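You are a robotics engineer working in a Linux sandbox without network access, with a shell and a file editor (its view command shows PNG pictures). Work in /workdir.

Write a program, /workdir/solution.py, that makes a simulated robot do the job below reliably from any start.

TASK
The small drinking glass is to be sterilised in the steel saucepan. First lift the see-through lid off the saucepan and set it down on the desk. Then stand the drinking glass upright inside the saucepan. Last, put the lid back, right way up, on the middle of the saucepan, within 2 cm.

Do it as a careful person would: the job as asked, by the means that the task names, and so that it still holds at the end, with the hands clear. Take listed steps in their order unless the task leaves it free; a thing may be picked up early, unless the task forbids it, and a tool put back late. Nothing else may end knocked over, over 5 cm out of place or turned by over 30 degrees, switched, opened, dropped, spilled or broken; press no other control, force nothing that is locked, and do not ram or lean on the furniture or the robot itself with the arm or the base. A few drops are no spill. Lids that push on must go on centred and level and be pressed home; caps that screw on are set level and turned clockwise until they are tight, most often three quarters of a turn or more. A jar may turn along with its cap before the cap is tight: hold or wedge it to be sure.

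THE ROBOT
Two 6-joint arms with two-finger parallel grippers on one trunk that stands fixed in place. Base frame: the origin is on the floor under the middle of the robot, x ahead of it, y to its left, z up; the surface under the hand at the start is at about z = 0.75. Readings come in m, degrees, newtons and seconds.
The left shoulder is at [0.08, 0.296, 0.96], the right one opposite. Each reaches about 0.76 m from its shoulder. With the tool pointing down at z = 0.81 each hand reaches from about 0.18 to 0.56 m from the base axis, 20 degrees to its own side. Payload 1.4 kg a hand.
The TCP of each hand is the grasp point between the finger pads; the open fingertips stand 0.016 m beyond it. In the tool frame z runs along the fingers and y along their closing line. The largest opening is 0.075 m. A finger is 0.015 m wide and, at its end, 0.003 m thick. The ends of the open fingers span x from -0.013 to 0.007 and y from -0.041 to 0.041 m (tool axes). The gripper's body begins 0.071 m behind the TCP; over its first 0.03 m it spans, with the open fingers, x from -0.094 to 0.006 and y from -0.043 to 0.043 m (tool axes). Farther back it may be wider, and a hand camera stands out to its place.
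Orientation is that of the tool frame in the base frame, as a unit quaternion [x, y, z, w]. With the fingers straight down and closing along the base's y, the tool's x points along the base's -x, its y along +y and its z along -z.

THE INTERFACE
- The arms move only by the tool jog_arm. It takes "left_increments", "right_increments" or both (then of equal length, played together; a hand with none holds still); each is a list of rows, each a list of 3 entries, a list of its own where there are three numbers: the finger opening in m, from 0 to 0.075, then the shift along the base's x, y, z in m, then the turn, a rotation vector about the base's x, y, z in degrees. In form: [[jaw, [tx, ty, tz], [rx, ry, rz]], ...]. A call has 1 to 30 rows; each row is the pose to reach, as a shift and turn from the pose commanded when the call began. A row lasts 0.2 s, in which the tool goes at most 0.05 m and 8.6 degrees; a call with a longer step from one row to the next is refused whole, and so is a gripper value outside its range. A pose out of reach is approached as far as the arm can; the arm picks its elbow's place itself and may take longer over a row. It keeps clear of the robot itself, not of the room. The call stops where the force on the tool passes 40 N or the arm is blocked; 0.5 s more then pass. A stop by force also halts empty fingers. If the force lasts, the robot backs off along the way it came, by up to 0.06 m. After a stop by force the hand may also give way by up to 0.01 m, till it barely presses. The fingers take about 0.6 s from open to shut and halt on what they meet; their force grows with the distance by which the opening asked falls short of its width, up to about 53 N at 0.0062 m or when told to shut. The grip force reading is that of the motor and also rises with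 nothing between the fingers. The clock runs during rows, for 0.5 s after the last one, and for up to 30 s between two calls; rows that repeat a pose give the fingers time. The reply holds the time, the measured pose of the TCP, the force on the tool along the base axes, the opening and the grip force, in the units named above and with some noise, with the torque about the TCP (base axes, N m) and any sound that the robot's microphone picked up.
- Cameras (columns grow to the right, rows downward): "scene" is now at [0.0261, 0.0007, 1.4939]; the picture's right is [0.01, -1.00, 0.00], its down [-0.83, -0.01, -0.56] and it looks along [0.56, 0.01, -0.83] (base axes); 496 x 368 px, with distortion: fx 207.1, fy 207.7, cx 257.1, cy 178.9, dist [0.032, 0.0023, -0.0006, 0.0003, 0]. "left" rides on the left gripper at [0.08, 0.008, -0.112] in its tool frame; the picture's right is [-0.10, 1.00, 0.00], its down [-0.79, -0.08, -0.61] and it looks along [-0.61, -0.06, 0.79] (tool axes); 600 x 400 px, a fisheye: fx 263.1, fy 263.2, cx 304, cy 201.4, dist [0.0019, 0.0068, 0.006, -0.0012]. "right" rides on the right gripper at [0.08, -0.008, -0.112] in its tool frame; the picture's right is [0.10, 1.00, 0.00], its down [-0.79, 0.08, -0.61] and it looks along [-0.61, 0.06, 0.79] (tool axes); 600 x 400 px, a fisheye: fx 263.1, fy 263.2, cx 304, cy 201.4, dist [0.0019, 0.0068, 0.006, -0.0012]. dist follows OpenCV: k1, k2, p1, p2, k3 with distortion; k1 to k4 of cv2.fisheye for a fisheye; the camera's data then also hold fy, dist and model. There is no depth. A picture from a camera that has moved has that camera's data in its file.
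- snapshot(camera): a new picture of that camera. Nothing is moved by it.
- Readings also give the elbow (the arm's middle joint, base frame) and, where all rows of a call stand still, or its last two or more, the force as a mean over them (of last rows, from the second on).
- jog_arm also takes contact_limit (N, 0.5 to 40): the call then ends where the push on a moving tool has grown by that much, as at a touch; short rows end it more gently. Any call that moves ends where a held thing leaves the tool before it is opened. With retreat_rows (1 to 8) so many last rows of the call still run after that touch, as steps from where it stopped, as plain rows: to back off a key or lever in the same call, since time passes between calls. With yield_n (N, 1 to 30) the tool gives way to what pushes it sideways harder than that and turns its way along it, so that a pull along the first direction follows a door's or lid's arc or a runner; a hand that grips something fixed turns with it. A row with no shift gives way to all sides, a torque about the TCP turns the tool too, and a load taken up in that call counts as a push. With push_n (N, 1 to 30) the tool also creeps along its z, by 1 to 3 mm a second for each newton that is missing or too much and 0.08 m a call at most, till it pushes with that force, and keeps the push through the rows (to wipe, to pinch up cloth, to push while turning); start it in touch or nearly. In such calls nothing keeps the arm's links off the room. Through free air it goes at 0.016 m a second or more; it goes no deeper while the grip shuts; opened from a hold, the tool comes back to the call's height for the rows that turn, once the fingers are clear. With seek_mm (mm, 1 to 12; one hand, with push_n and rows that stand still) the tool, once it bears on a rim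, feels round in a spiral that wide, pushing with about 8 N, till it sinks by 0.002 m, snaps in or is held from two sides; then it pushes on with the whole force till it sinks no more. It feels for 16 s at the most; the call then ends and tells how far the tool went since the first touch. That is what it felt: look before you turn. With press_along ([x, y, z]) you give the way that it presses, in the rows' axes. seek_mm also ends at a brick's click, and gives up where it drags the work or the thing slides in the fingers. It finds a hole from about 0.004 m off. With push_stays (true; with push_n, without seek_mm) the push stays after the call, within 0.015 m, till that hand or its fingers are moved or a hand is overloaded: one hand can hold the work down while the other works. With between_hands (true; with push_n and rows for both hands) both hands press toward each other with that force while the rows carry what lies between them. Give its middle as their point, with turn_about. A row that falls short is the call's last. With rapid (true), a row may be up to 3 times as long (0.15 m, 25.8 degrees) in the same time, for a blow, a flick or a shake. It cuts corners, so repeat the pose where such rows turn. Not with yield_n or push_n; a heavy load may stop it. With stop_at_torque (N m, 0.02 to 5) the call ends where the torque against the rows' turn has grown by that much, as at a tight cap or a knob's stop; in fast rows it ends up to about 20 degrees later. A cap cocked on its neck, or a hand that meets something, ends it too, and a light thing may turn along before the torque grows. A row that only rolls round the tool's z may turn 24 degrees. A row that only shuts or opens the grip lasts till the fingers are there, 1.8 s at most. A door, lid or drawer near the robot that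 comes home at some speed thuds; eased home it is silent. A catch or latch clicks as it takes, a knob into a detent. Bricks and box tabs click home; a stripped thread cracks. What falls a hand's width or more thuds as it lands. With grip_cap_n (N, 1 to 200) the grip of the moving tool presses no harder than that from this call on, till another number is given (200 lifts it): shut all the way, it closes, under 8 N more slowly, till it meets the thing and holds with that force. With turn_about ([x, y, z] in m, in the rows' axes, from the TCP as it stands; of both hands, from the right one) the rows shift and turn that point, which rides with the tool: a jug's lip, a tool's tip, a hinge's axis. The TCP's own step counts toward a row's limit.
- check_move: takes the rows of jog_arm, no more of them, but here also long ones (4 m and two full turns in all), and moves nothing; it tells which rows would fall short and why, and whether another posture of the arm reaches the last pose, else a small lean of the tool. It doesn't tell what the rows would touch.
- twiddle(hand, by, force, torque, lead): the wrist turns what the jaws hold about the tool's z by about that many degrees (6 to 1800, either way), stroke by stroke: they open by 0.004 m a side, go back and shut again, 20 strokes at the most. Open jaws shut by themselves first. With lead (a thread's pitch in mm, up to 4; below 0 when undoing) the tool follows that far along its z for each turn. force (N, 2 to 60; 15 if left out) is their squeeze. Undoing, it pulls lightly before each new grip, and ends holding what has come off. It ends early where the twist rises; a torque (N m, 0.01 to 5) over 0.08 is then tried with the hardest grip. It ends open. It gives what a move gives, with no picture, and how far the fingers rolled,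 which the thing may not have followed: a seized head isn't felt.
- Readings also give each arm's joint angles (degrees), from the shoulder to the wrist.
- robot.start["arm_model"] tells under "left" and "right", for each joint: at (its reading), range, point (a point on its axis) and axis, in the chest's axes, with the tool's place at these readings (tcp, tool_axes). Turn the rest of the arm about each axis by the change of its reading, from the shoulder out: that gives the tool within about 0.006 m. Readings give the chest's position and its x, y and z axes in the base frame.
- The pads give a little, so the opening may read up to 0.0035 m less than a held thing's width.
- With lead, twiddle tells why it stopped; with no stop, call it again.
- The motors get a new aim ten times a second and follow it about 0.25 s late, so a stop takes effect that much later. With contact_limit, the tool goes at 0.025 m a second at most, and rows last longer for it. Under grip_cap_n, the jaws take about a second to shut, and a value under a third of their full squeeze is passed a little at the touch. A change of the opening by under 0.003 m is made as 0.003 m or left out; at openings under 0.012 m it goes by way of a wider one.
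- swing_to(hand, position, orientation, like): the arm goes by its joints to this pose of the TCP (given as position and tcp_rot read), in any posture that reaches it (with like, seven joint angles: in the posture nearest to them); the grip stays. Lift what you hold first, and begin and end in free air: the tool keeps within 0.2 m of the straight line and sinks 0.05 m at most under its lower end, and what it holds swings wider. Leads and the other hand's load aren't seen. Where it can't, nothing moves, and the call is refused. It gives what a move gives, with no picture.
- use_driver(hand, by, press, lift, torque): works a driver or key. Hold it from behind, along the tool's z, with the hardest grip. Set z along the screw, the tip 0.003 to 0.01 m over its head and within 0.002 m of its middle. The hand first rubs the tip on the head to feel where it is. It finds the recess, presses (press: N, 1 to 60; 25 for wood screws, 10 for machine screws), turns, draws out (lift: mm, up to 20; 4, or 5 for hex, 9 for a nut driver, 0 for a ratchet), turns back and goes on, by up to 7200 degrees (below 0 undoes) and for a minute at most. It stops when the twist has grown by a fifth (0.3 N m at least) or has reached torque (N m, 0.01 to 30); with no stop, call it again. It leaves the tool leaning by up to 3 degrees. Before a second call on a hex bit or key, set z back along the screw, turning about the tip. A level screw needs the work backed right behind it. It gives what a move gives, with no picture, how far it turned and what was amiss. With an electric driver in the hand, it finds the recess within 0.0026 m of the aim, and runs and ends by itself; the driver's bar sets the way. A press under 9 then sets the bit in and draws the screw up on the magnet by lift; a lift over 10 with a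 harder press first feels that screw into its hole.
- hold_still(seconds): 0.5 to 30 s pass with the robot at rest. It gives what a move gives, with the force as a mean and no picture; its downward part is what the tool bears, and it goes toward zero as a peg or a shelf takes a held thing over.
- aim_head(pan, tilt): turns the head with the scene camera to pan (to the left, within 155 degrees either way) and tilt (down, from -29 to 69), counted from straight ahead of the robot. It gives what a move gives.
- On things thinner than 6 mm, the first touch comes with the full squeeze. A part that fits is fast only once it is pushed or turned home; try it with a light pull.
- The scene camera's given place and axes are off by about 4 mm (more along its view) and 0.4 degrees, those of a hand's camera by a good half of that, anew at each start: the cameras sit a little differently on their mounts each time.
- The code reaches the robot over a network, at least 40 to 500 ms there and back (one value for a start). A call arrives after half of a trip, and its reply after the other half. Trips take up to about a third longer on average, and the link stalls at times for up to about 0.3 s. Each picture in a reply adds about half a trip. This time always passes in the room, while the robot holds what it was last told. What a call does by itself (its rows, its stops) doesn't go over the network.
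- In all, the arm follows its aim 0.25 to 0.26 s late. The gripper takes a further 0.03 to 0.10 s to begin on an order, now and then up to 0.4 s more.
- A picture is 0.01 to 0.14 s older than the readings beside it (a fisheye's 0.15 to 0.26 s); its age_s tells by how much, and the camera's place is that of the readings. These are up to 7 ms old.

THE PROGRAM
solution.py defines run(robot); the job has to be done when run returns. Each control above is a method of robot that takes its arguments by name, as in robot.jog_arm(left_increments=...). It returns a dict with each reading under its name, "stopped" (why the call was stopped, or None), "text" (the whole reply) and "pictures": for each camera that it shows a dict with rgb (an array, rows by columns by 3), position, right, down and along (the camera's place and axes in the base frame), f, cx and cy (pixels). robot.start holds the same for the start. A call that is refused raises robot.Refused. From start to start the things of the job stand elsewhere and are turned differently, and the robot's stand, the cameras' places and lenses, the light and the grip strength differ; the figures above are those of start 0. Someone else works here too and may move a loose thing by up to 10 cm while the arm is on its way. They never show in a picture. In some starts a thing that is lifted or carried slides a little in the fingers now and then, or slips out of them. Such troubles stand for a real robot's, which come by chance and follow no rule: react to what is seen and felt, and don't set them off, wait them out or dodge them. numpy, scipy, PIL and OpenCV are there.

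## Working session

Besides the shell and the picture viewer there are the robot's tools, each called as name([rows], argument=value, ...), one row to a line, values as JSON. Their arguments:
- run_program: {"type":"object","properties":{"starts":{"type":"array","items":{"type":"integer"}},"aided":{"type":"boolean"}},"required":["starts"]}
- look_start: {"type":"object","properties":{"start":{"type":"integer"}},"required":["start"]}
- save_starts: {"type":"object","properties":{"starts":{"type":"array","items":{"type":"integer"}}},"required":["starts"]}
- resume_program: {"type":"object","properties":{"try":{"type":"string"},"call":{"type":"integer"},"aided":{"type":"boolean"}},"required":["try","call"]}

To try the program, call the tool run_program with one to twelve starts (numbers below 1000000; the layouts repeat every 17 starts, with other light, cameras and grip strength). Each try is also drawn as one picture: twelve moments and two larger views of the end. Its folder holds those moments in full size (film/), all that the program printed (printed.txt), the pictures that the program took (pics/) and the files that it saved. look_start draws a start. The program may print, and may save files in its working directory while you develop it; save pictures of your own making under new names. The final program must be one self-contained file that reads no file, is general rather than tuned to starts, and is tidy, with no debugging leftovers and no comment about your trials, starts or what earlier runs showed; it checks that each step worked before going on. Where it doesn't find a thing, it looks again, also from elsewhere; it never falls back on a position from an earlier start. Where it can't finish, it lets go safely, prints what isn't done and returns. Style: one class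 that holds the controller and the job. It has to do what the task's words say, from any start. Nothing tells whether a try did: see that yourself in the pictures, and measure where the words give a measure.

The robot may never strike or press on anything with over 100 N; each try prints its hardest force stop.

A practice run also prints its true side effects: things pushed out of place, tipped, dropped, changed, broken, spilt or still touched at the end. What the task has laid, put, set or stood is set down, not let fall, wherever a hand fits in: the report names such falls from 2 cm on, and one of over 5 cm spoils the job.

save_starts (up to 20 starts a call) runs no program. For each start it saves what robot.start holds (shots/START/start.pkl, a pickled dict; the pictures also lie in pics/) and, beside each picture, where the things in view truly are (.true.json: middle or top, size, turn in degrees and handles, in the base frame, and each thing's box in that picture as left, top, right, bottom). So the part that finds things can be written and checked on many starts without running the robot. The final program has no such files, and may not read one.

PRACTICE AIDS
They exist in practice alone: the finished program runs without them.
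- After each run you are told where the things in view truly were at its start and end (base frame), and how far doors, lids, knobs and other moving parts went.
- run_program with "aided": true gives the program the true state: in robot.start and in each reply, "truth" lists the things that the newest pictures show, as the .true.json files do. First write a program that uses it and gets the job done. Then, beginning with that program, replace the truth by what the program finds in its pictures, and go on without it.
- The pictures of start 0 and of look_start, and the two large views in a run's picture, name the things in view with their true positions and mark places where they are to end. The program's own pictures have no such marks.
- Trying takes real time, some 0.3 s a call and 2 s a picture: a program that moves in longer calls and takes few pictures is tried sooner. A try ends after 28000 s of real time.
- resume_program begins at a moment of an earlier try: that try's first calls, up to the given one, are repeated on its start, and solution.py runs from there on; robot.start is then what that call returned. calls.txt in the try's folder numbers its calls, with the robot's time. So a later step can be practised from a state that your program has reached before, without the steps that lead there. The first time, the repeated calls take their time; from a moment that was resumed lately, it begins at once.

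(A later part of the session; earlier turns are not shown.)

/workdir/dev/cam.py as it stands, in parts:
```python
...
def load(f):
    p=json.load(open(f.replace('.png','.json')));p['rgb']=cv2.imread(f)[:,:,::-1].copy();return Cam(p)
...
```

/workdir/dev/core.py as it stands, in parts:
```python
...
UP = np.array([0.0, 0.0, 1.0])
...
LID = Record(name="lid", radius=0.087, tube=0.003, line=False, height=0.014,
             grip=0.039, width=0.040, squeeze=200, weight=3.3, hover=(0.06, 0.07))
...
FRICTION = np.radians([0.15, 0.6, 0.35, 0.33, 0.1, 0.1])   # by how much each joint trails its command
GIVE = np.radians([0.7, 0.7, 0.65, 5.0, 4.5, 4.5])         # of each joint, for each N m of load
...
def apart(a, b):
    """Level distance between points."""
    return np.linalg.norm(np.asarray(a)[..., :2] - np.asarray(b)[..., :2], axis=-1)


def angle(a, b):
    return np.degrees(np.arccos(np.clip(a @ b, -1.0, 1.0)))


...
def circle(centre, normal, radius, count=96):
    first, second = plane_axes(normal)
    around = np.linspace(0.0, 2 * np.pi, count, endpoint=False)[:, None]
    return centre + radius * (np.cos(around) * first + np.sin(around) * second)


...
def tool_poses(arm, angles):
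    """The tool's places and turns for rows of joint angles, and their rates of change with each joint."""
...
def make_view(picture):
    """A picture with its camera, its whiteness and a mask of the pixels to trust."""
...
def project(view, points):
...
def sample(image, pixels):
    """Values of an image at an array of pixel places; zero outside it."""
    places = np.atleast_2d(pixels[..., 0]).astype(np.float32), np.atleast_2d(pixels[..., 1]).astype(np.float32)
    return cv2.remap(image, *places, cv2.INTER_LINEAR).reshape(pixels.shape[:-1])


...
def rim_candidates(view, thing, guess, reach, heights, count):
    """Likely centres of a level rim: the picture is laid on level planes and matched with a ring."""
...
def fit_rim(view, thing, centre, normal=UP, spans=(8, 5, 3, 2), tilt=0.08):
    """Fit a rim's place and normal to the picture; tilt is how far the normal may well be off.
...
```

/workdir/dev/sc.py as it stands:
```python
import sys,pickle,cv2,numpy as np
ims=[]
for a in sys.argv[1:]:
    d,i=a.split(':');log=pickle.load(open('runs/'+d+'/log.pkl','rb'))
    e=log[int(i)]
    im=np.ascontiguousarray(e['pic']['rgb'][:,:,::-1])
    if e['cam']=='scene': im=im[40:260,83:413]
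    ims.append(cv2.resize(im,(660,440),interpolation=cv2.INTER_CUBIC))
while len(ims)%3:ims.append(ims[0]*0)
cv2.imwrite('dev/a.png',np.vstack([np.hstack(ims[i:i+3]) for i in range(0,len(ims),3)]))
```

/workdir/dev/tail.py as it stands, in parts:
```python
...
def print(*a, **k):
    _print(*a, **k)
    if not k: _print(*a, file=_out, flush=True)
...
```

```bash
cd /workdir && F() { sed -E 's/attempt\///; s/sag .* el/el/' | cut -c1-200; }; echo == 62; head -32 runs/016_start62/log.txt | F; grep -E "PLAN|Setback|find lid None" runs/016_start62/log.txt | tr '\n' ';'; tail -5 runs/015_start45/calls.txt | cut -c1-400; sed -n 10,13p runs/015_start45/calls.txt | cut -c1-600
```

```text
== 62
   #1 park/move l at [0.2877 0.38   1.1012] err [-2.2 -0.1  1.2] [-0.  -0.1  0.2] el 108 F [1.4, -0.2, 3.2] w 0.0749
   #2 park/move r at [ 0.2886 -0.3803  1.1014] err [-1.3 -0.4  1.4] [-0.2 -0.3 -0.4] el 108 F [1.3, 0.4, 1.8] w 0.0749
  LOOK 0 #4 t=9.5 survey scene [('n lid', [0.669, 0.02, 0.865], 0), ('glass', [0.359, -0.164, 0.786], 0), ('cepan', [0.608, 0.076, 0.799], 0)]
  desk True pan [0.6882 0.0222 0.846 ] handle 136.0 lid [0.6882 0.0222 0.85  ] glass [ 0.3712 -0.1677  0.821 ]
PLAN left 60 8 [0.688, 0.022, 0.889] 4.9
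   #5 pick/move l at [0.6296 0.04   0.9591] err [-0.8  1.4  0.1] [0.  0.1 0.5] el 72 F [-4.2, 1.8, 0.0] w 0.0749
  LOOK 1 #6 t=17.9 pick left [('n lid', [0.669, 0.02, 0.865], 0), ('glass', [0.359, -0.164, 0.786], 0), ('cepan', [0.608, 0.076, 0.799], 0)]
    find lid [0.6748 0.0156 0.8471] d=[-13.4  -6.7  -2.9] n=[1.3 0.9] share 0.68 sup 0.92
   #7 pick/move l at [0.6605 0.0237 0.9267] err [ 0.6  1.4 -0.1] [ 0.3 -0.4  0.1] el 59 F [-6.4, 3.9, 0.5] w 0.0749
  LOOK 2 #8 t=20.6 pick left [('n lid', [0.669, 0.02, 0.865], 0), ('glass', [0.359, -0.164, 0.786], 0), ('cepan', [0.608, 0.076, 0.799], 0)]
    find lid [0.6777 0.0187 0.8475] d=[ 0.4  1.3 -0.3] n=[0. 0.] share 0.57 sup 0.72
   #9 pick/move l at [0.6742 0.0186 0.8861] err [-1.6 -0.6 -0.4] [0.3 0.2 0. ] el 55 F [-6.2, 3.5, -0.1] w 0.0749
  LOOK 3 #10 t=23.8 pick left [('n lid', [0.669, 0.02, 0.865], 0), ('glass', [0.359, -0.164, 0.786], 0), ('cepan', [0.608, 0.076, 0.799], 0)]
    find lid None
Setback: the left camera does not find the lid.
   #11 rise/move l at [0.6715 0.0188 0.9147] err [ 0.6 -0.7 -5.3] [ 0.1  0.2 -0.1] el 52 F [1.9, -0.7, -2.5] w 0.0749
   #12 rise/move l at [0.6407 0.0276 0.9465] err [ 0.2 -0.6 -3.5] [ 0.2  0.5 -0.3] el 64 F [6.6, -2.2, 0.8] w 0.0749
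   #13 park/move l at [0.2899 0.3798 1.1011] err [ 0.  -0.3  1.1] [-0.  -0.6  0.3] el 107 F [0.1, -2.0, -2.4] w 0.0749
  LOOK 4 #15 t=35.7 survey scene [('n lid', [0.669, 0.02, 0.865], 0), ('glass', [0.359, -0.164, 0.786], 0), ('cepan', [0.608, 0.076, 0.799], 0)]
  desk True pan [0.6881 0.0223 0.846 ] handle 136.0 lid [0.6881 0.0223 0.85  ] glass [ 0.3712 -0.1677  0.821 ]
PLAN left 60 8 [0.688, 0.022, 0.889] 5.6
   #16 pick/move l at [0.6306 0.039  0.9601] err [0.2 0.3 1.1] [-0.   0.2  0.3] el 69 F [-6.2, 3.7, -0.6] w 0.0749
  LOOK 5 #17 t=44.0 pick left [('n lid', [0.669, 0.02, 0.865], 0), ('glass', [0.359, -0.164, 0.786], 0), ('cepan', [0.608, 0.076, 0.799], 0)]
    find lid [0.6771 0.0175 0.8478] d=[-11.   -4.8  -2.2] n=[ 0. -0.] share 0.67 sup 0.91
   #18 pick/move l at [0.659  0.0235 0.928 ] err [-0.9  1.2  1.1] [-0.1  0.   0.3] el 59 F [-7.0, 4.5, -0.1] w 0.0749
  LOOK 6 #19 t=46.6 pick left [('n lid', [0.669, 0.02, 0.865], 0), ('glass', [0.359, -0.164, 0.786], 0), ('cepan', [0.608, 0.076, 0.799], 0)]
    find lid [0.6772 0.0168 0.8478] d=[-0.  -0.7 -0.1] n=[-0.1 -0.1] share 0.58 sup 0.74
   #20 pick/move l at [0.6754 0.0172 0.8877] err [ 0.3 -0.   1. ] [-0.2 -0.  -0.1] el 55 F [-6.7, 2.8, 0.2] w 0.0749
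  LOOK 7 #21 t=49.8 pick left [('n lid', [0.669, 0.02, 0.865], 0), ('glass', [0.359, -0.164, 0.786], 0), ('cepan', [0.608, 0.076, 0.799], 0)]
    find lid None
Setback: the left camera does not find the lid.
   #22 rise/move l at [0.6721 0.0165 0.9138] err [-0.2 -1.6 -6.2] [ 0.2  0.4 -0.2] el 52 F [6.8, -2.8, -1.3] w 0.0749
PLAN left 60 8 [0.688, 0.022, 0.889] 4.9;    find lid None;Setback: the left camera does not find the lid.;PLAN left 60 8 [0.688, 0.022, 0.889] 5.6;    find lid None;Setback: the left camera does not find the lid.;PLAN left 60 8 [0.688, 0.022, 0.889] 6.5;    find lid None;Setback: the left camera does not find the lid.;PLAN left 60 8 [0.688, 0.022, 0.889] 7.3;    find lid None;Setback: the left camera does not find the lid.;PLAN left 60 8 [0.688, 0.022, 0.889] 8.0;    find lid None;Setback: the left camera does not find the lid.;PLAN left 60 24 [0.688, 0.022, 0.889] 8.6;PLAN left 60 0 [0.44, 0.45, 0.803] 5.3;PLAN left 55 0 [0.371, -0.168, 0.81] 3.0;PLAN left 55 0 [0.695, 0.018, 0.815] 18.1;PLAN left 60 0 [0.443, 0.455, 0.803] 4.6;    find lid None;Setback: the left camera does not find the lid.;PLAN left 60 -16 [0.443, 0.455, 0.803] 4.7;PLAN left 60 24 [0.686, 0.022, 0.889] 7.7;Setback: the lid is 5 cm from where it was seen.;PLAN left 55 0 [0.657, 0.031, 0.889] 3.0;PLAN left 55 0 [0.657, 0.031, 0.889] 3.0;7 19.7 s jog_arm
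8 19.8 s snapshot
9 22.4 s jog_arm
10 22.5 s snapshot
11 24.9 s jog_arm
10 22.5 s snapshot
11 24.9 s jog_arm
```

```bash
cd /workdir && cat > dev/t15.py <<'E'
import sys,pickle;sys.path.insert(0,'dev')
from core import *
np.set_printoptions(precision=3,suppress=True,linewidth=220)
M=pickle.load(open('runs/015_start45/moves.pkl','rb'));L=pickle.load(open('runs/015_start45/log.pkl','rb'))
m=M[5];arm=Record(**m['arm']);print(m['who'],m['held'],np.degrees(m['q0']),np.degrees(m['qc']),np.degrees(m['sag']))
print(np.degrees(arm.limits.T))
q=m['q0'][None];p,t,r=tool_poses(arm,q);lead=GIVE*3.3*r[...,2];print(np.degrees(lead),np.degrees(FRICTION))
pc,tc,_=tool_poses(arm,m['qc'][None]);p2,t2,_=tool_poses(arm,q+lead+m['sag'])
print(p,pc,p2,np.linalg.norm(p2-pc),np.degrees((t2*tc.inv()).magnitude()))
E
python dev/t15.py
```

```text
['pick', 'move'] lid [25.32  63.259 44.382 18.04  95.947  6.35 ] [24.993 64.161 43.855 18.168 95.838  6.177] [-0.152  0.143 -0.062 -0.119 -0.248 -0.163]
[[-148.  -88.   20.  -88.    2. -118.]
 [ 173.  118.  175.   88.  178.  118.]]
[[-0.    -1.517 -0.903 -2.794  0.107  0.02 ]] [0.15 0.6  0.35 0.33 0.1  0.1 ]
[[0.677 0.022 0.886]] [[0.679 0.025 0.879]] [[0.689 0.018 0.918]] 0.04109585935383164 [5.761]
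```

```bash
cd /workdir && cat > dev/t16.py <<'E'
import sys,pickle;sys.path.insert(0,'dev')
from core import *
np.set_printoptions(precision=3,suppress=True,linewidth=220)
def views(d):
    for i,e in enumerate(pickle.load(open('runs/'+d+'/log.pkl','rb'))):
        for f in e.get('finds',[]):
            v=make_view(e['pic']);v.position=f['vp'];v.turn=Rotation.from_quat(f['vq'])
            v.usable=np.unpackbits(f['usable'])[:v.usable.size].reshape(v.usable.shape).astype(np.float32)
            yield i,e,f,v
if __name__=='__main__':
  for d in ('014_start1','014_start7','014_start6','016_start61'):
    n=0
    for i,e,f,v in views(d):
        T=e['truth']
        if f['thing']!='lid' or e['held'] or 'saucepan lid' not in T or T['saucepan lid']['centre'][2]<.868: continue
        n+=1
        if n>5: break
        g=f['guess'];st=[g]+rim_candidates(v,LID,g,.13,np.arange(-.024,.0241,.006),8)
        fits=[fit_rim(v,LID,s) for s in st];seen=[];out=[]
        for x in sorted(fits,key=lambda x:-x.share*x.support):
            if x.support<.5 or any(np.linalg.norm(x.centre-s)<.004 for s in seen): continue
            seen.append(x.centre)
            k=sample(v.white,project(v,circle(x.centre+.042*x.normal,x.normal,.014))).mean()
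            b=np.median(sample(v.white,project(v,circle(x.centre+.003*x.normal,x.normal,.084))))
            out.append(f'{x.share*x.support:.2f} off{1000*apart(x.centre,T["saucepan lid"]["centre"]):.0f} g{1000*apart(x.centre,g):.0f} t{angle(x.normal,UP):.0f} k{k:.2f} b{b:.2f}')
        print(d,i,T['saucepan lid']['tilt'],' | '.join(out[:4]))
E
python dev/t16.py; python dev/sc.py 016_start61:30 014_start7:32 014_start7:33 016_start62:1 016_start62:2 016_start62:3
```

```text
014_start1 24 8 0.92 off11 g17 t7 k3.66 b4.50 | 0.47 off19 g25 t8 k3.81 b4.50 | 0.40 off10 g2 t1 k3.65 b4.21 | 0.36 off3 g8 t2 k3.76 b4.34
014_start1 26 8 0.93 off11 g8 t7 k3.66 b4.45 | 0.43 off10 g18 t1 k3.49 b4.21 | 0.35 off20 g14 t7 k3.86 b4.43
014_start1 27 8 0.75 off12 g2 t7 k3.67 b4.50 | 0.27 off17 g13 t3 k3.90 b4.31 | 0.26 off4 g13 t2 k3.87 b4.32 | 0.26 off22 g11 t4 k3.95 b4.49
014_start1 28 8 0.45 off13 g0 t7 k3.48 b4.39 | 0.20 off11 g15 t1 k3.36 b3.89
014_start7 30 12 0.94 off6 g22 t10 k3.72 b4.67 | 0.48 off17 g3 t1 k3.99 b4.30 | 0.39 off16 g32 t6 k3.89 b4.66 | 0.27 off42 g58 t2 k4.01 b4.55
014_start7 32 12 0.56 off13 g17 t7 k3.91 b4.47 | 0.53 off38 g42 t5 k4.09 b4.41 | 0.34 off20 g24 t3 k3.93 b4.59 | 0.31 off22 g25 t3 k3.82 b4.43
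014_start7 33 12 0.71 off37 g24 t5 k3.98 b4.46 | 0.65 off12 g1 t7 k3.79 b4.50 | 0.40 off41 g28 t3 k4.11 b4.48 | 0.38 off19 g12 t3 k3.84 b4.46
014_start7 35 12 0.88 off8 g5 t10 k3.58 b4.54 | 0.58 off16 g19 t1 k3.70 b4.26 | 0.42 off4 g3 t8 k3.61 b4.53 | 0.26 off19 g15 t7 k3.78 b4.48
014_start7 36 12 0.82 off7 g2 t10 k3.58 b4.57 | 0.37 off16 g23 t1 k3.77 b4.15 | 0.28 off15 g9 t8 k3.70 b4.46 | 0.26 off18 g12 t6 k3.79 b4.49
014_start6 26 0 0.90 off7 g42 t1 k3.85 b4.66 | 0.51 off46 g1 t1 k4.19 b4.30
014_start6 28 0 0.73 off6 g9 t1 k3.89 b4.66 | 0.50 off7 g5 t2 k3.93 b4.67 | 0.38 off45 g48 t0 k4.19 b4.29
014_start6 29 0 0.61 off9 g3 t0 k3.77 b4.62 | 0.49 off7 g6 t2 k3.81 b4.57 | 0.22 off21 g16 t4 k3.84 b4.35
014_start6 30 0 0.43 off9 g1 t0 k3.67 b4.53 | 0.33 off46 g41 t0 k3.97 b4.01
016_start61 30 0 0.63 off59 g57 t0 k3.87 b4.48 | 0.56 off5 g4 t0 k3.92 b4.76 | 0.39 off5 g5 t5 k3.94 b4.71
016_start61 32 0 0.59 off6 g5 t1 k3.90 b4.72 | 0.50 off59 g57 t1 k3.80 b4.41 | 0.44 off10 g11 t5 k3.67 b4.66 | 0.32 off47 g45 t2 k3.59 b4.36
016_start61 33 0 0.50 off58 g52 t1 k3.79 b4.36 | 0.40 off5 g2 t1 k3.88 b4.69 | 0.35 off4 g2 t6 k3.71 b4.61 | 0.21 off32 g32 t7 k4.06 b4.57
016_start61 35 0 0.56 off57 g56 t1 k3.68 b4.46 | 0.52 off5 g5 t1 k3.92 b4.69 | 0.39 off5 g5 t4 k3.88 b4.52 | 0.33 off9 g11 t5 k3.72 b4.36
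016_start61 37 0 0.63 off7 g5 t2 k3.78 b4.54 | 0.52 off59 g57 t2 k3.61 b4.18 | 0.30 off11 g9 t4 k3.55 b4.42 | 0.28 off49 g47 t3 k3.51 b4.22
```

View /workdir/dev/a.png

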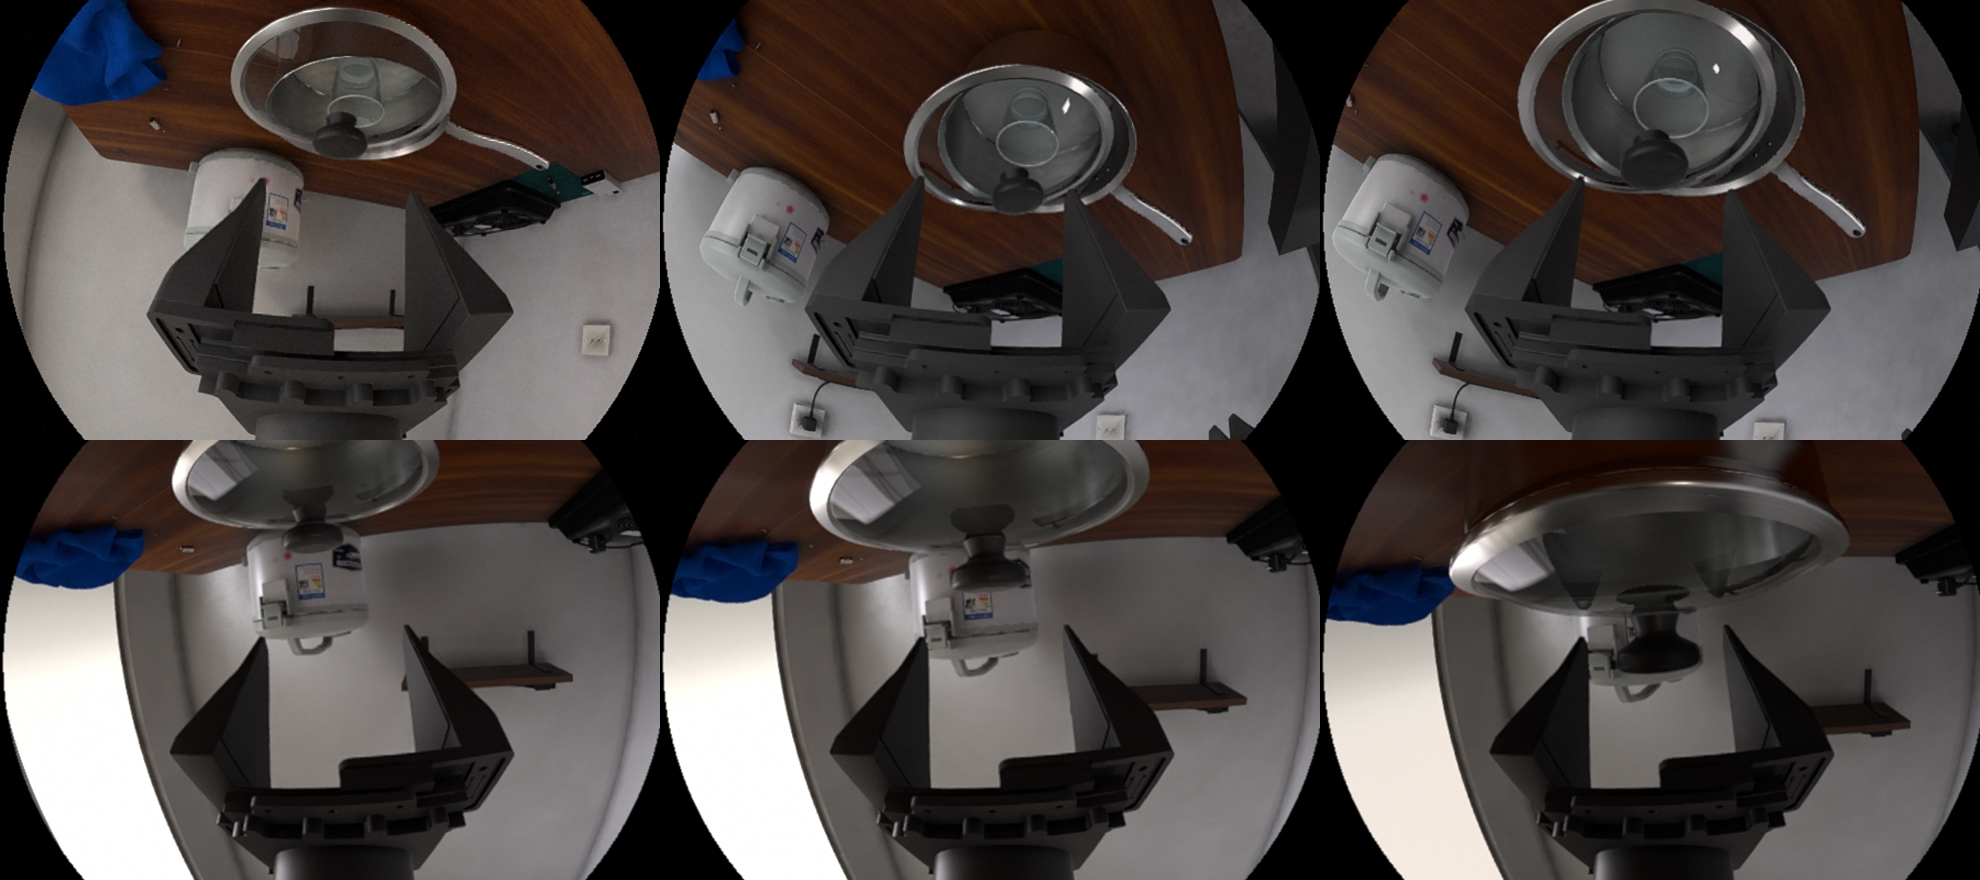

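```bash
cd /workdir && wc dev/core.py && sed -n 1,330p dev/core.py
```

```text
  864  5085 43735 dev/core.py
"""Stand a small drinking glass in a lidded saucepan and put the lid back on.

The head camera finds the things roughly.  The arms' readings are some degrees
off, so every grasp and every set-down is guided by the hand's own camera, which
fits the known round rims of lid, saucepan and glass as circles in space.
Lengths are in metres, in the robot's base frame unless said otherwise.
"""
from types import SimpleNamespace as Record

import cv2
import numpy as np
from scipy.spatial.transform import Rotation

HANDS = ("left", "right")
UP = np.array([0.0, 0.0, 1.0])
DESK_Z = 0.75
DESK_MIDDLE = np.array([0.5, 0.0, DESK_Z])
DESK_REACH = 0.65        # how far from there things are looked for

# A rim is a circle with a tube round it, and shows as an outline or as a bright line.
# height: of the rim over the thing's foot.  grip: of the grasp point over the rim.
# hover: how far back from and above the grasp point the hand's camera sees the thing well.
LID = Record(name="lid", radius=0.087, tube=0.003, line=False, height=0.014,
             grip=0.039, width=0.040, squeeze=200, weight=3.3, hover=(0.06, 0.07))
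GLASS = Record(name="glass", radius=0.0278, tube=0.0, line=True, height=0.071,
               grip=-0.011, width=0.056, squeeze=30, weight=1.1, hover=(0.05, 0.11))
PAN = Record(name="saucepan", radius=0.088, tube=0.001, line=False, height=0.096)
PAN_FLOOR = 0.005        # over the desk
PAN_BORE = 0.079         # inner radius
LID_SEAT = 0.004         # the seated lid's rim over the saucepan's
HANDLE_REACH = 0.255     # from the saucepan's middle

OPEN = 0.075
EYE = np.array([0.08, 0.0, -0.112])   # the hand camera's place in the tool frame
TRAVEL_Z = 0.95
NEAR = (0.018, 0.04)     # back from and above a grasp point
LEANS = range(15, 61, 5)
SWINGS = np.arange(-48, 49, 8)
HEAD_AIMS = ((0, 55), (-22, 60), (22, 60), (0, 44))
ROUNDS = 16
FRICTION = np.radians([0.15, 0.6, 0.35, 0.33, 0.1, 0.1])   # by how much each joint trails its command
GIVE = np.radians([0.7, 0.7, 0.65, 5.0, 4.5, 4.5])         # of each joint, for each N m of load
LEAST_BEND = np.radians(20.0)                              # of the elbow


def unit(vectors):
    return vectors / np.linalg.norm(vectors, axis=-1, keepdims=True)


def at_height(point, z):
    return np.array([point[0], point[1], z])


def apart(a, b):
    """Level distance between points."""
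    return np.linalg.norm(np.asarray(a)[..., :2] - np.asarray(b)[..., :2], axis=-1)


def angle(a, b):
    return np.degrees(np.arccos(np.clip(a @ b, -1.0, 1.0)))


def turn_between(a, b):
    return Rotation.align_vectors([b], [a])[0]


def tool_turn(heading, lean):
    """Tool whose fingers point down, lean toward the heading and close level."""
    heading, lean = np.broadcast_arrays(heading, lean)
    return Rotation.from_euler("ZY", np.stack([heading, 180.0 - lean], -1), degrees=True)


def stand_off(point, turn, back, up):
    """A place above the point and drawn back from it in the plane between the fingers."""
    return point - back * unit(np.cross(turn.apply([0.0, 1.0, 0.0]), UP)) + up * UP


def grasp_point(thing, rim):
    return rim.centre + thing.grip * rim.normal


def plane_axes(normal):
    first = unit(np.cross(normal, [0.0, 1.0, 0.01]))
    return first, np.cross(normal, first)


def circle(centre, normal, radius, count=96):
    first, second = plane_axes(normal)
    around = np.linspace(0.0, 2 * np.pi, count, endpoint=False)[:, None]
    return centre + radius * (np.cos(around) * first + np.sin(around) * second)


def level_grid(centre, half_size, step):
    ticks = np.arange(-round(half_size / step), round(half_size / step) + 1) * step
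    x, y = np.meshgrid(ticks, ticks)
    return centre + np.stack([x, y, np.zeros_like(x)], -1)


def make_arm(model, chest):
    joints = [index for index, axis in enumerate(model["axis"]) if any(axis)]
    pivots, limits = np.array(model["point"])[joints] + chest, np.radians(model["range"])[joints]
    limits[2, 0] = LEAST_BEND
    return Record(base=pivots[0], pivots=pivots, axes=unit(np.array(model["axis"])[joints]), limits=limits,
                  at=np.radians(model["at"])[joints], tcp=np.array(model["tcp"]) + chest,
                  turn=Rotation.from_matrix(np.array(model["tool_axes"]).T))


def tool_poses(arm, angles):
    """The tool's places and turns for rows of joint angles, and their rates of change with each joint."""
    turned, shifted, pivots, axes = Rotation.identity(len(angles)), 0.0, [], []
    for pivot, axis, change in zip(arm.pivots, arm.axes, (angles - arm.at).T):
        pivots.append(turned.apply(pivot) + shifted)
        axes.append(turned.apply(axis))
        turned = turned * Rotation.from_rotvec(np.outer(change, axis))
        shifted = pivots[-1] - turned.apply(pivot)
    positions = turned.apply(arm.tcp) + shifted
    rates = np.concatenate([np.cross(axes, positions - np.array(pivots)), axes], 2).transpose(1, 0, 2)
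    return positions, turned * arm.turn, rates


def joint_angles(arm, positions, turns):
    """The joint angles that come nearest to each pose, and by how far they miss it."""
    weights = np.array([1.0, 1.0, 1.0, 0.2, 0.2, 0.2])
    angles = np.tile(arm.at, (len(positions), 1))
    for _ in range(25):
        reached, facing, rates = tool_poses(arm, angles)
        miss, rates = weights * np.hstack([positions - reached, (turns * facing.inv()).as_rotvec()]), weights * rates
        damping = (1e-4 + 0.05 * np.linalg.norm(miss, axis=1))[:, None, None] * np.eye(6)
        for _ in range(2):
            change = np.linalg.solve(rates @ rates.transpose(0, 2, 1) + damping, rates @ miss[..., None])[..., 0]
            rates[(angles <= arm.limits[:, 0]) & (change < 0) | (angles >= arm.limits[:, 1]) & (change > 0)] = 0.0
        angles = np.clip(angles + change / np.maximum(1.0, np.abs(change).max(1, keepdims=True) / 0.3), *arm.limits.T)
    return angles, np.linalg.norm(miss, axis=1)


def finger_points(opening, side):
    """Outline of one wedge-shaped finger in the tool frame."""
    z = np.arange(0.016, -0.075, -0.005)
    stations = [-0.07, -0.05, -0.04, -0.026, 0.0, 0.016]
    front = np.interp(z, [-0.07, 0.016], [0.011, 0.007])
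    back = np.interp(z, stations, [-0.09, -0.09, -0.065, -0.044, -0.019, -0.004])
    thick = np.interp(z, stations, [0.024, 0.024, 0.019, 0.014, 0.007, 0.003])
    return np.concatenate([np.stack([x, side * (opening / 2 + y), z], -1)
                           for x in (front, back) for y in (0 * thick, thick)])


def hand_points(opening):
    """Outline of fingers, gripper body and hand camera in the tool frame."""
    body = [[x, y, z] for x in (-0.094, 0.006) for y in (-0.045, 0.0, 0.045) for z in (-0.071, -0.1)]
    stalk = [[x, 0.0, -0.118] for x in (0.0, 0.02, 0.04, 0.06)]
    camera = [[x, y, z] for x in (0.07, 0.1) for y in (-0.022, 0.0, 0.022) for z in (-0.105, -0.135)]
    return np.concatenate([finger_points(opening, 1), finger_points(opening, -1), body, stalk, camera])


def clearance(points, obstacles):
    """Least distance of each set of points from upright tubes (x, y, inner radius, outer radius, top)."""
    least = np.full(points.shape[:-2], 1.0)
    for x, y, inner, outer, top in obstacles:
        radius = apart(points, (x, y))
        beside, above = np.maximum(inner - radius, radius - outer), points[..., 2] - top
        outside = np.hypot(np.maximum(beside, 0.0), np.maximum(above, 0.0))
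        least = np.minimum(least, (outside + np.minimum(np.maximum(beside, above), 0.0)).min(-1))
    return least


def make_view(picture):
    """A picture with its camera, its whiteness and a mask of the pixels to trust."""
    rgb = np.asarray(picture["rgb"], np.float32)
    view = Record(
        position=np.array(picture["position"], float),
        turn=Rotation.from_matrix(np.array([picture["right"], picture["down"], picture["along"]]).T),
        focal=np.array([picture["f"], picture.get("fy", picture["f"])]),
        centre=np.array([picture["cx"], picture["cy"]]),
        dist=np.concatenate([picture.get("dist", []), np.zeros(5)]),
        fisheye=picture.get("model") == "fisheye",
        white=np.log(cv2.GaussianBlur(rgb.min(2), (0, 0), 0.7) + 15.0),
        usable=np.zeros(rgb.shape[:2], np.float32))
    soft = cv2.GaussianBlur(rgb, (0, 0), 1.0)
    view.brown = (soft[..., 0] - soft[..., 2]) / (soft.sum(2) + 15.0)
    view.usable[3:-3, 3:-3] = 1.0
    if view.fisheye:
        rows, columns = np.indices(view.usable.shape)
        view.usable[np.hypot(columns - view.centre[0], rows - view.centre[1]) > 1.07 * view.focal[0]] = 0.0
    return view


def project(view, points):
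    local = (np.asarray(points) - view.position) @ view.turn.as_matrix()
    k = view.dist
    if view.fisheye:
        radius = np.hypot(local[..., 0], local[..., 1]) + 1e-12
        theta = np.arctan2(radius, local[..., 2])
        bent = theta * np.polyval([k[3], k[2], k[1], k[0], 1.0], np.minimum(theta, 1.5) ** 2)
        return local[..., :2] * (bent / radius)[..., None] * view.focal + view.centre
    depth = np.maximum(local[..., 2], 1e-3)
    x, y = local[..., 0] / depth, local[..., 1] / depth
    square = x * x + y * y
    gain = np.polyval([k[4], k[1], k[0], 1.0], square)
    flat = np.stack([x * gain + 2 * k[2] * x * y + k[3] * (square + 2 * x * x),
                     y * gain + 2 * k[3] * x * y + k[2] * (square + 2 * y * y)], -1)
    return np.clip(flat, -9.0, 9.0) * view.focal + view.centre


def sample(image, pixels):
    """Values of an image at an array of pixel places; zero outside it."""
    places = np.atleast_2d(pixels[..., 0]).astype(np.float32), np.atleast_2d(pixels[..., 1]).astype(np.float32)
    return cv2.remap(image, *places, cv2.INTER_LINEAR).reshape(pixels.shape[:-1])


def hide(view, points, margin=5):
    """Distrust the part of the picture that the hull of these points covers."""
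    hull = cv2.convexHull(project(view, points).round().astype(np.int32))
    cv2.fillConvexPoly(view.usable, hull, 0.0)
    cv2.polylines(view.usable, [hull], True, 0.0, 2 * margin)


def rim_candidates(view, thing, guess, reach, heights, count):
    """Likely centres of a level rim: the picture is laid on level planes and matched with a ring."""
    step = 0.0015 if thing.line else 0.003
    radius = thing.radius + thing.tube
    kernel = level_grid(np.zeros(3), radius + 6 * step, step)
    span = np.linalg.norm(kernel, axis=-1) + 1e-9

    def ring(middle):
        weights = np.maximum(0.0, 1.0 - np.abs(span - middle) / (1.5 * step))
        return weights / weights.sum()

    lines = np.clip((view.white - cv2.GaussianBlur(view.white, (0, 0), 2.5)) / 0.1, 0.0, 1.0)
    lines = cv2.GaussianBlur(lines * view.usable, (0, 0), 0.8)
    found = []
    for height in heights:
        grid = level_grid(guess + height * UP, reach + radius + 6 * step, step)
        pixels = project(view, grid)
        if thing.line:
            score = cv2.filter2D(sample(lines, pixels), -1, ring(radius) - ring(radius + 4 * step))
        else:
            flat = cv2.GaussianBlur(sample(view.white, pixels), (0, 0), 0.8)
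            slopes = [cv2.Sobel(flat, cv2.CV_32F, 1 - axis, axis) / 8 for axis in (0, 1)]
            weight = cv2.erode(sample(view.usable, pixels), np.ones((3, 3))) / (np.hypot(*slopes) + 0.05)
            score = -sum(cv2.filter2D(slopes[axis] * weight, -1, ring(radius) * kernel[..., axis] / span)
                         for axis in (0, 1))
        score[apart(grid, guess) > reach] = -1.0
        for _ in range(count if len(heights) == 1 else 3):
            best = np.unravel_index(score.argmax(), score.shape)
            found.append((score[best], grid[best]))
            score[apart(grid, grid[best]) < 0.012] = -1.0
    return [centre for _, centre in sorted(found, key=lambda item: -item[0])[:count]]


def fit_rim(view, thing, centre, normal=UP, spans=(8, 5, 3, 2), tilt=0.08):
    """Fit a rim's place and normal to the picture; tilt is how far the normal may well be off.

    support is the share of the rim's visible part that the picture bears out.
    """
    expected = normal
    slack = np.array([0.03, 0.03, 0.03, tilt, tilt])
    for span in spans:
        points = circle(centre, normal, thing.radius)
        along = np.roll(points, -1, 0) - np.roll(points, 1, 0)
        outward = unit(np.cross(along, points - view.position))
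        outward *= np.sign(np.sum(outward * (points - centre)))
        points = points + thing.tube * outward
        pixels = project(view, points)
        across = project(view, points + 0.001 * outward) - pixels
        tangent = unit(np.roll(pixels, -1, 0) - np.roll(pixels, 1, 0) + 1e-9)
        across = unit(across - tangent * np.sum(across * tangent, 1, keepdims=True) + 1e-12)

        offsets = np.arange(-span - 3, span + 3.01, 0.25)
        probes = pixels[:, None] + offsets[:, None] * across[:, None]
        profile = np.mean([sample(view.white, probes + k * tangent[:, None]) for k in (-1, 0, 1)], 0)
        if thing.line:
            response = profile[:, 12:-12] - (profile[:, 4:-20] + profile[:, 20:-4]) / 2
        else:
            response = (profile[:, 6:-18] + profile[:, 9:-15] - profile[:, 15:-9] - profile[:, 18:-6]) / 2
        response *= sample(view.usable, probes[:, 12:-12]) > 0.99
        shift, strength = offsets[12:-12][response.argmax(1)], response.max(1)
        visible = sample(view.usable, pixels) > 0.99
        matched = visible & (strength > 0.05) & (np.abs(shift) < span)

        hinges = np.array(plane_axes(normal))
        rates = np.stack([np.sum((project(view, points + 1e-4 * axis) - pixels) * across, 1) / 1e-4
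                          for axis in np.eye(3)], 1)
        rates = np.column_stack([rates, np.cross(points - centre, rates) @ hinges.T])
        prior = np.concatenate([np.zeros(3), hinges @ np.cross(normal, expected)])
        change = np.zeros(5)
        for scale in (span, span / 2, span / 3, 0.7, 0.7):
            weight = matched * np.minimum(strength / 0.2, 1.0) / (1 + ((shift - rates @ change) / scale) ** 2) ** 2
            change = np.linalg.solve(rates.T @ (rates * weight[:, None]) + np.diag(slack ** -2),
                                     rates.T @ (weight * shift) + prior / slack ** 2)
        centre = centre + change[:3]
        normal = Rotation.from_rotvec(change[3:] @ hinges).apply(normal)
    agree = matched & (np.abs(shift - rates @ change) < 1.0)
    return Record(centre=centre, normal=normal, share=agree.mean(), support=agree.sum() / max(visible.sum(), 1))


def looks_into(eye, rim):
    """Whether a rim shows as a ring from there, rather than edge on."""
    return unit(eye - rim.centre) @ rim.normal > 0.14


def find_rim(view, thing, guess, reach, rise=0.024, support=0.5):
    """The best rim within reach of the guess and within rise of its height, or None."""
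    starts = [guess] + rim_candidates(view, thing, guess, reach, np.arange(-rise, rise + 1e-4, 0.006), 8)
    fits = [fit_rim(view, thing, start) for start in starts]
    fits = [fit for fit in fits if fit.support > support and fit.share > 0.25 and looks_into(view.position, fit)
            and apart(fit.centre, guess) < reach + 0.01 and abs(fit.centre[2] - guess[2]) < rise + 0.01]
    return max(fits, key=lambda fit: fit.share * fit.support, default=None)


def rims_from_afar(view, thing, middle, reach, count=8, share=0.7):
    """Centres of the clear rims at the height of middle and within reach of it, the clearest first."""
    tilt = 0.05 if view.fisheye else 0.01
    fits = [fit_rim(view, thing, start, spans=(3, 2, 2, 1.5), tilt=tilt)
            for start in rim_candidates(view, thing, middle, reach, [0.0], count)]
    rays = [fit.centre - view.position for fit in sorted(fits, key=lambda fit: -fit.share)
            if fit.share > share and abs(fit.centre[2] - middle[2]) < 0.06]
    return [view.position + ray * (middle[2] - view.position[2]) / ray[2] for ray in rays]


def brighter(view, centre, radius, than_radius):
    """How much whiter one level circle round a centre is than another."""
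    first, second = [sample(view.white, project(view, circle(centre, UP, r))) for r in (radius, than_radius)]
    return np.median(first - second)


def shows_desk(view, points):
    return sample(view.brown, project(view, points)) > 0.11


def shows_steel(view, rim):
```

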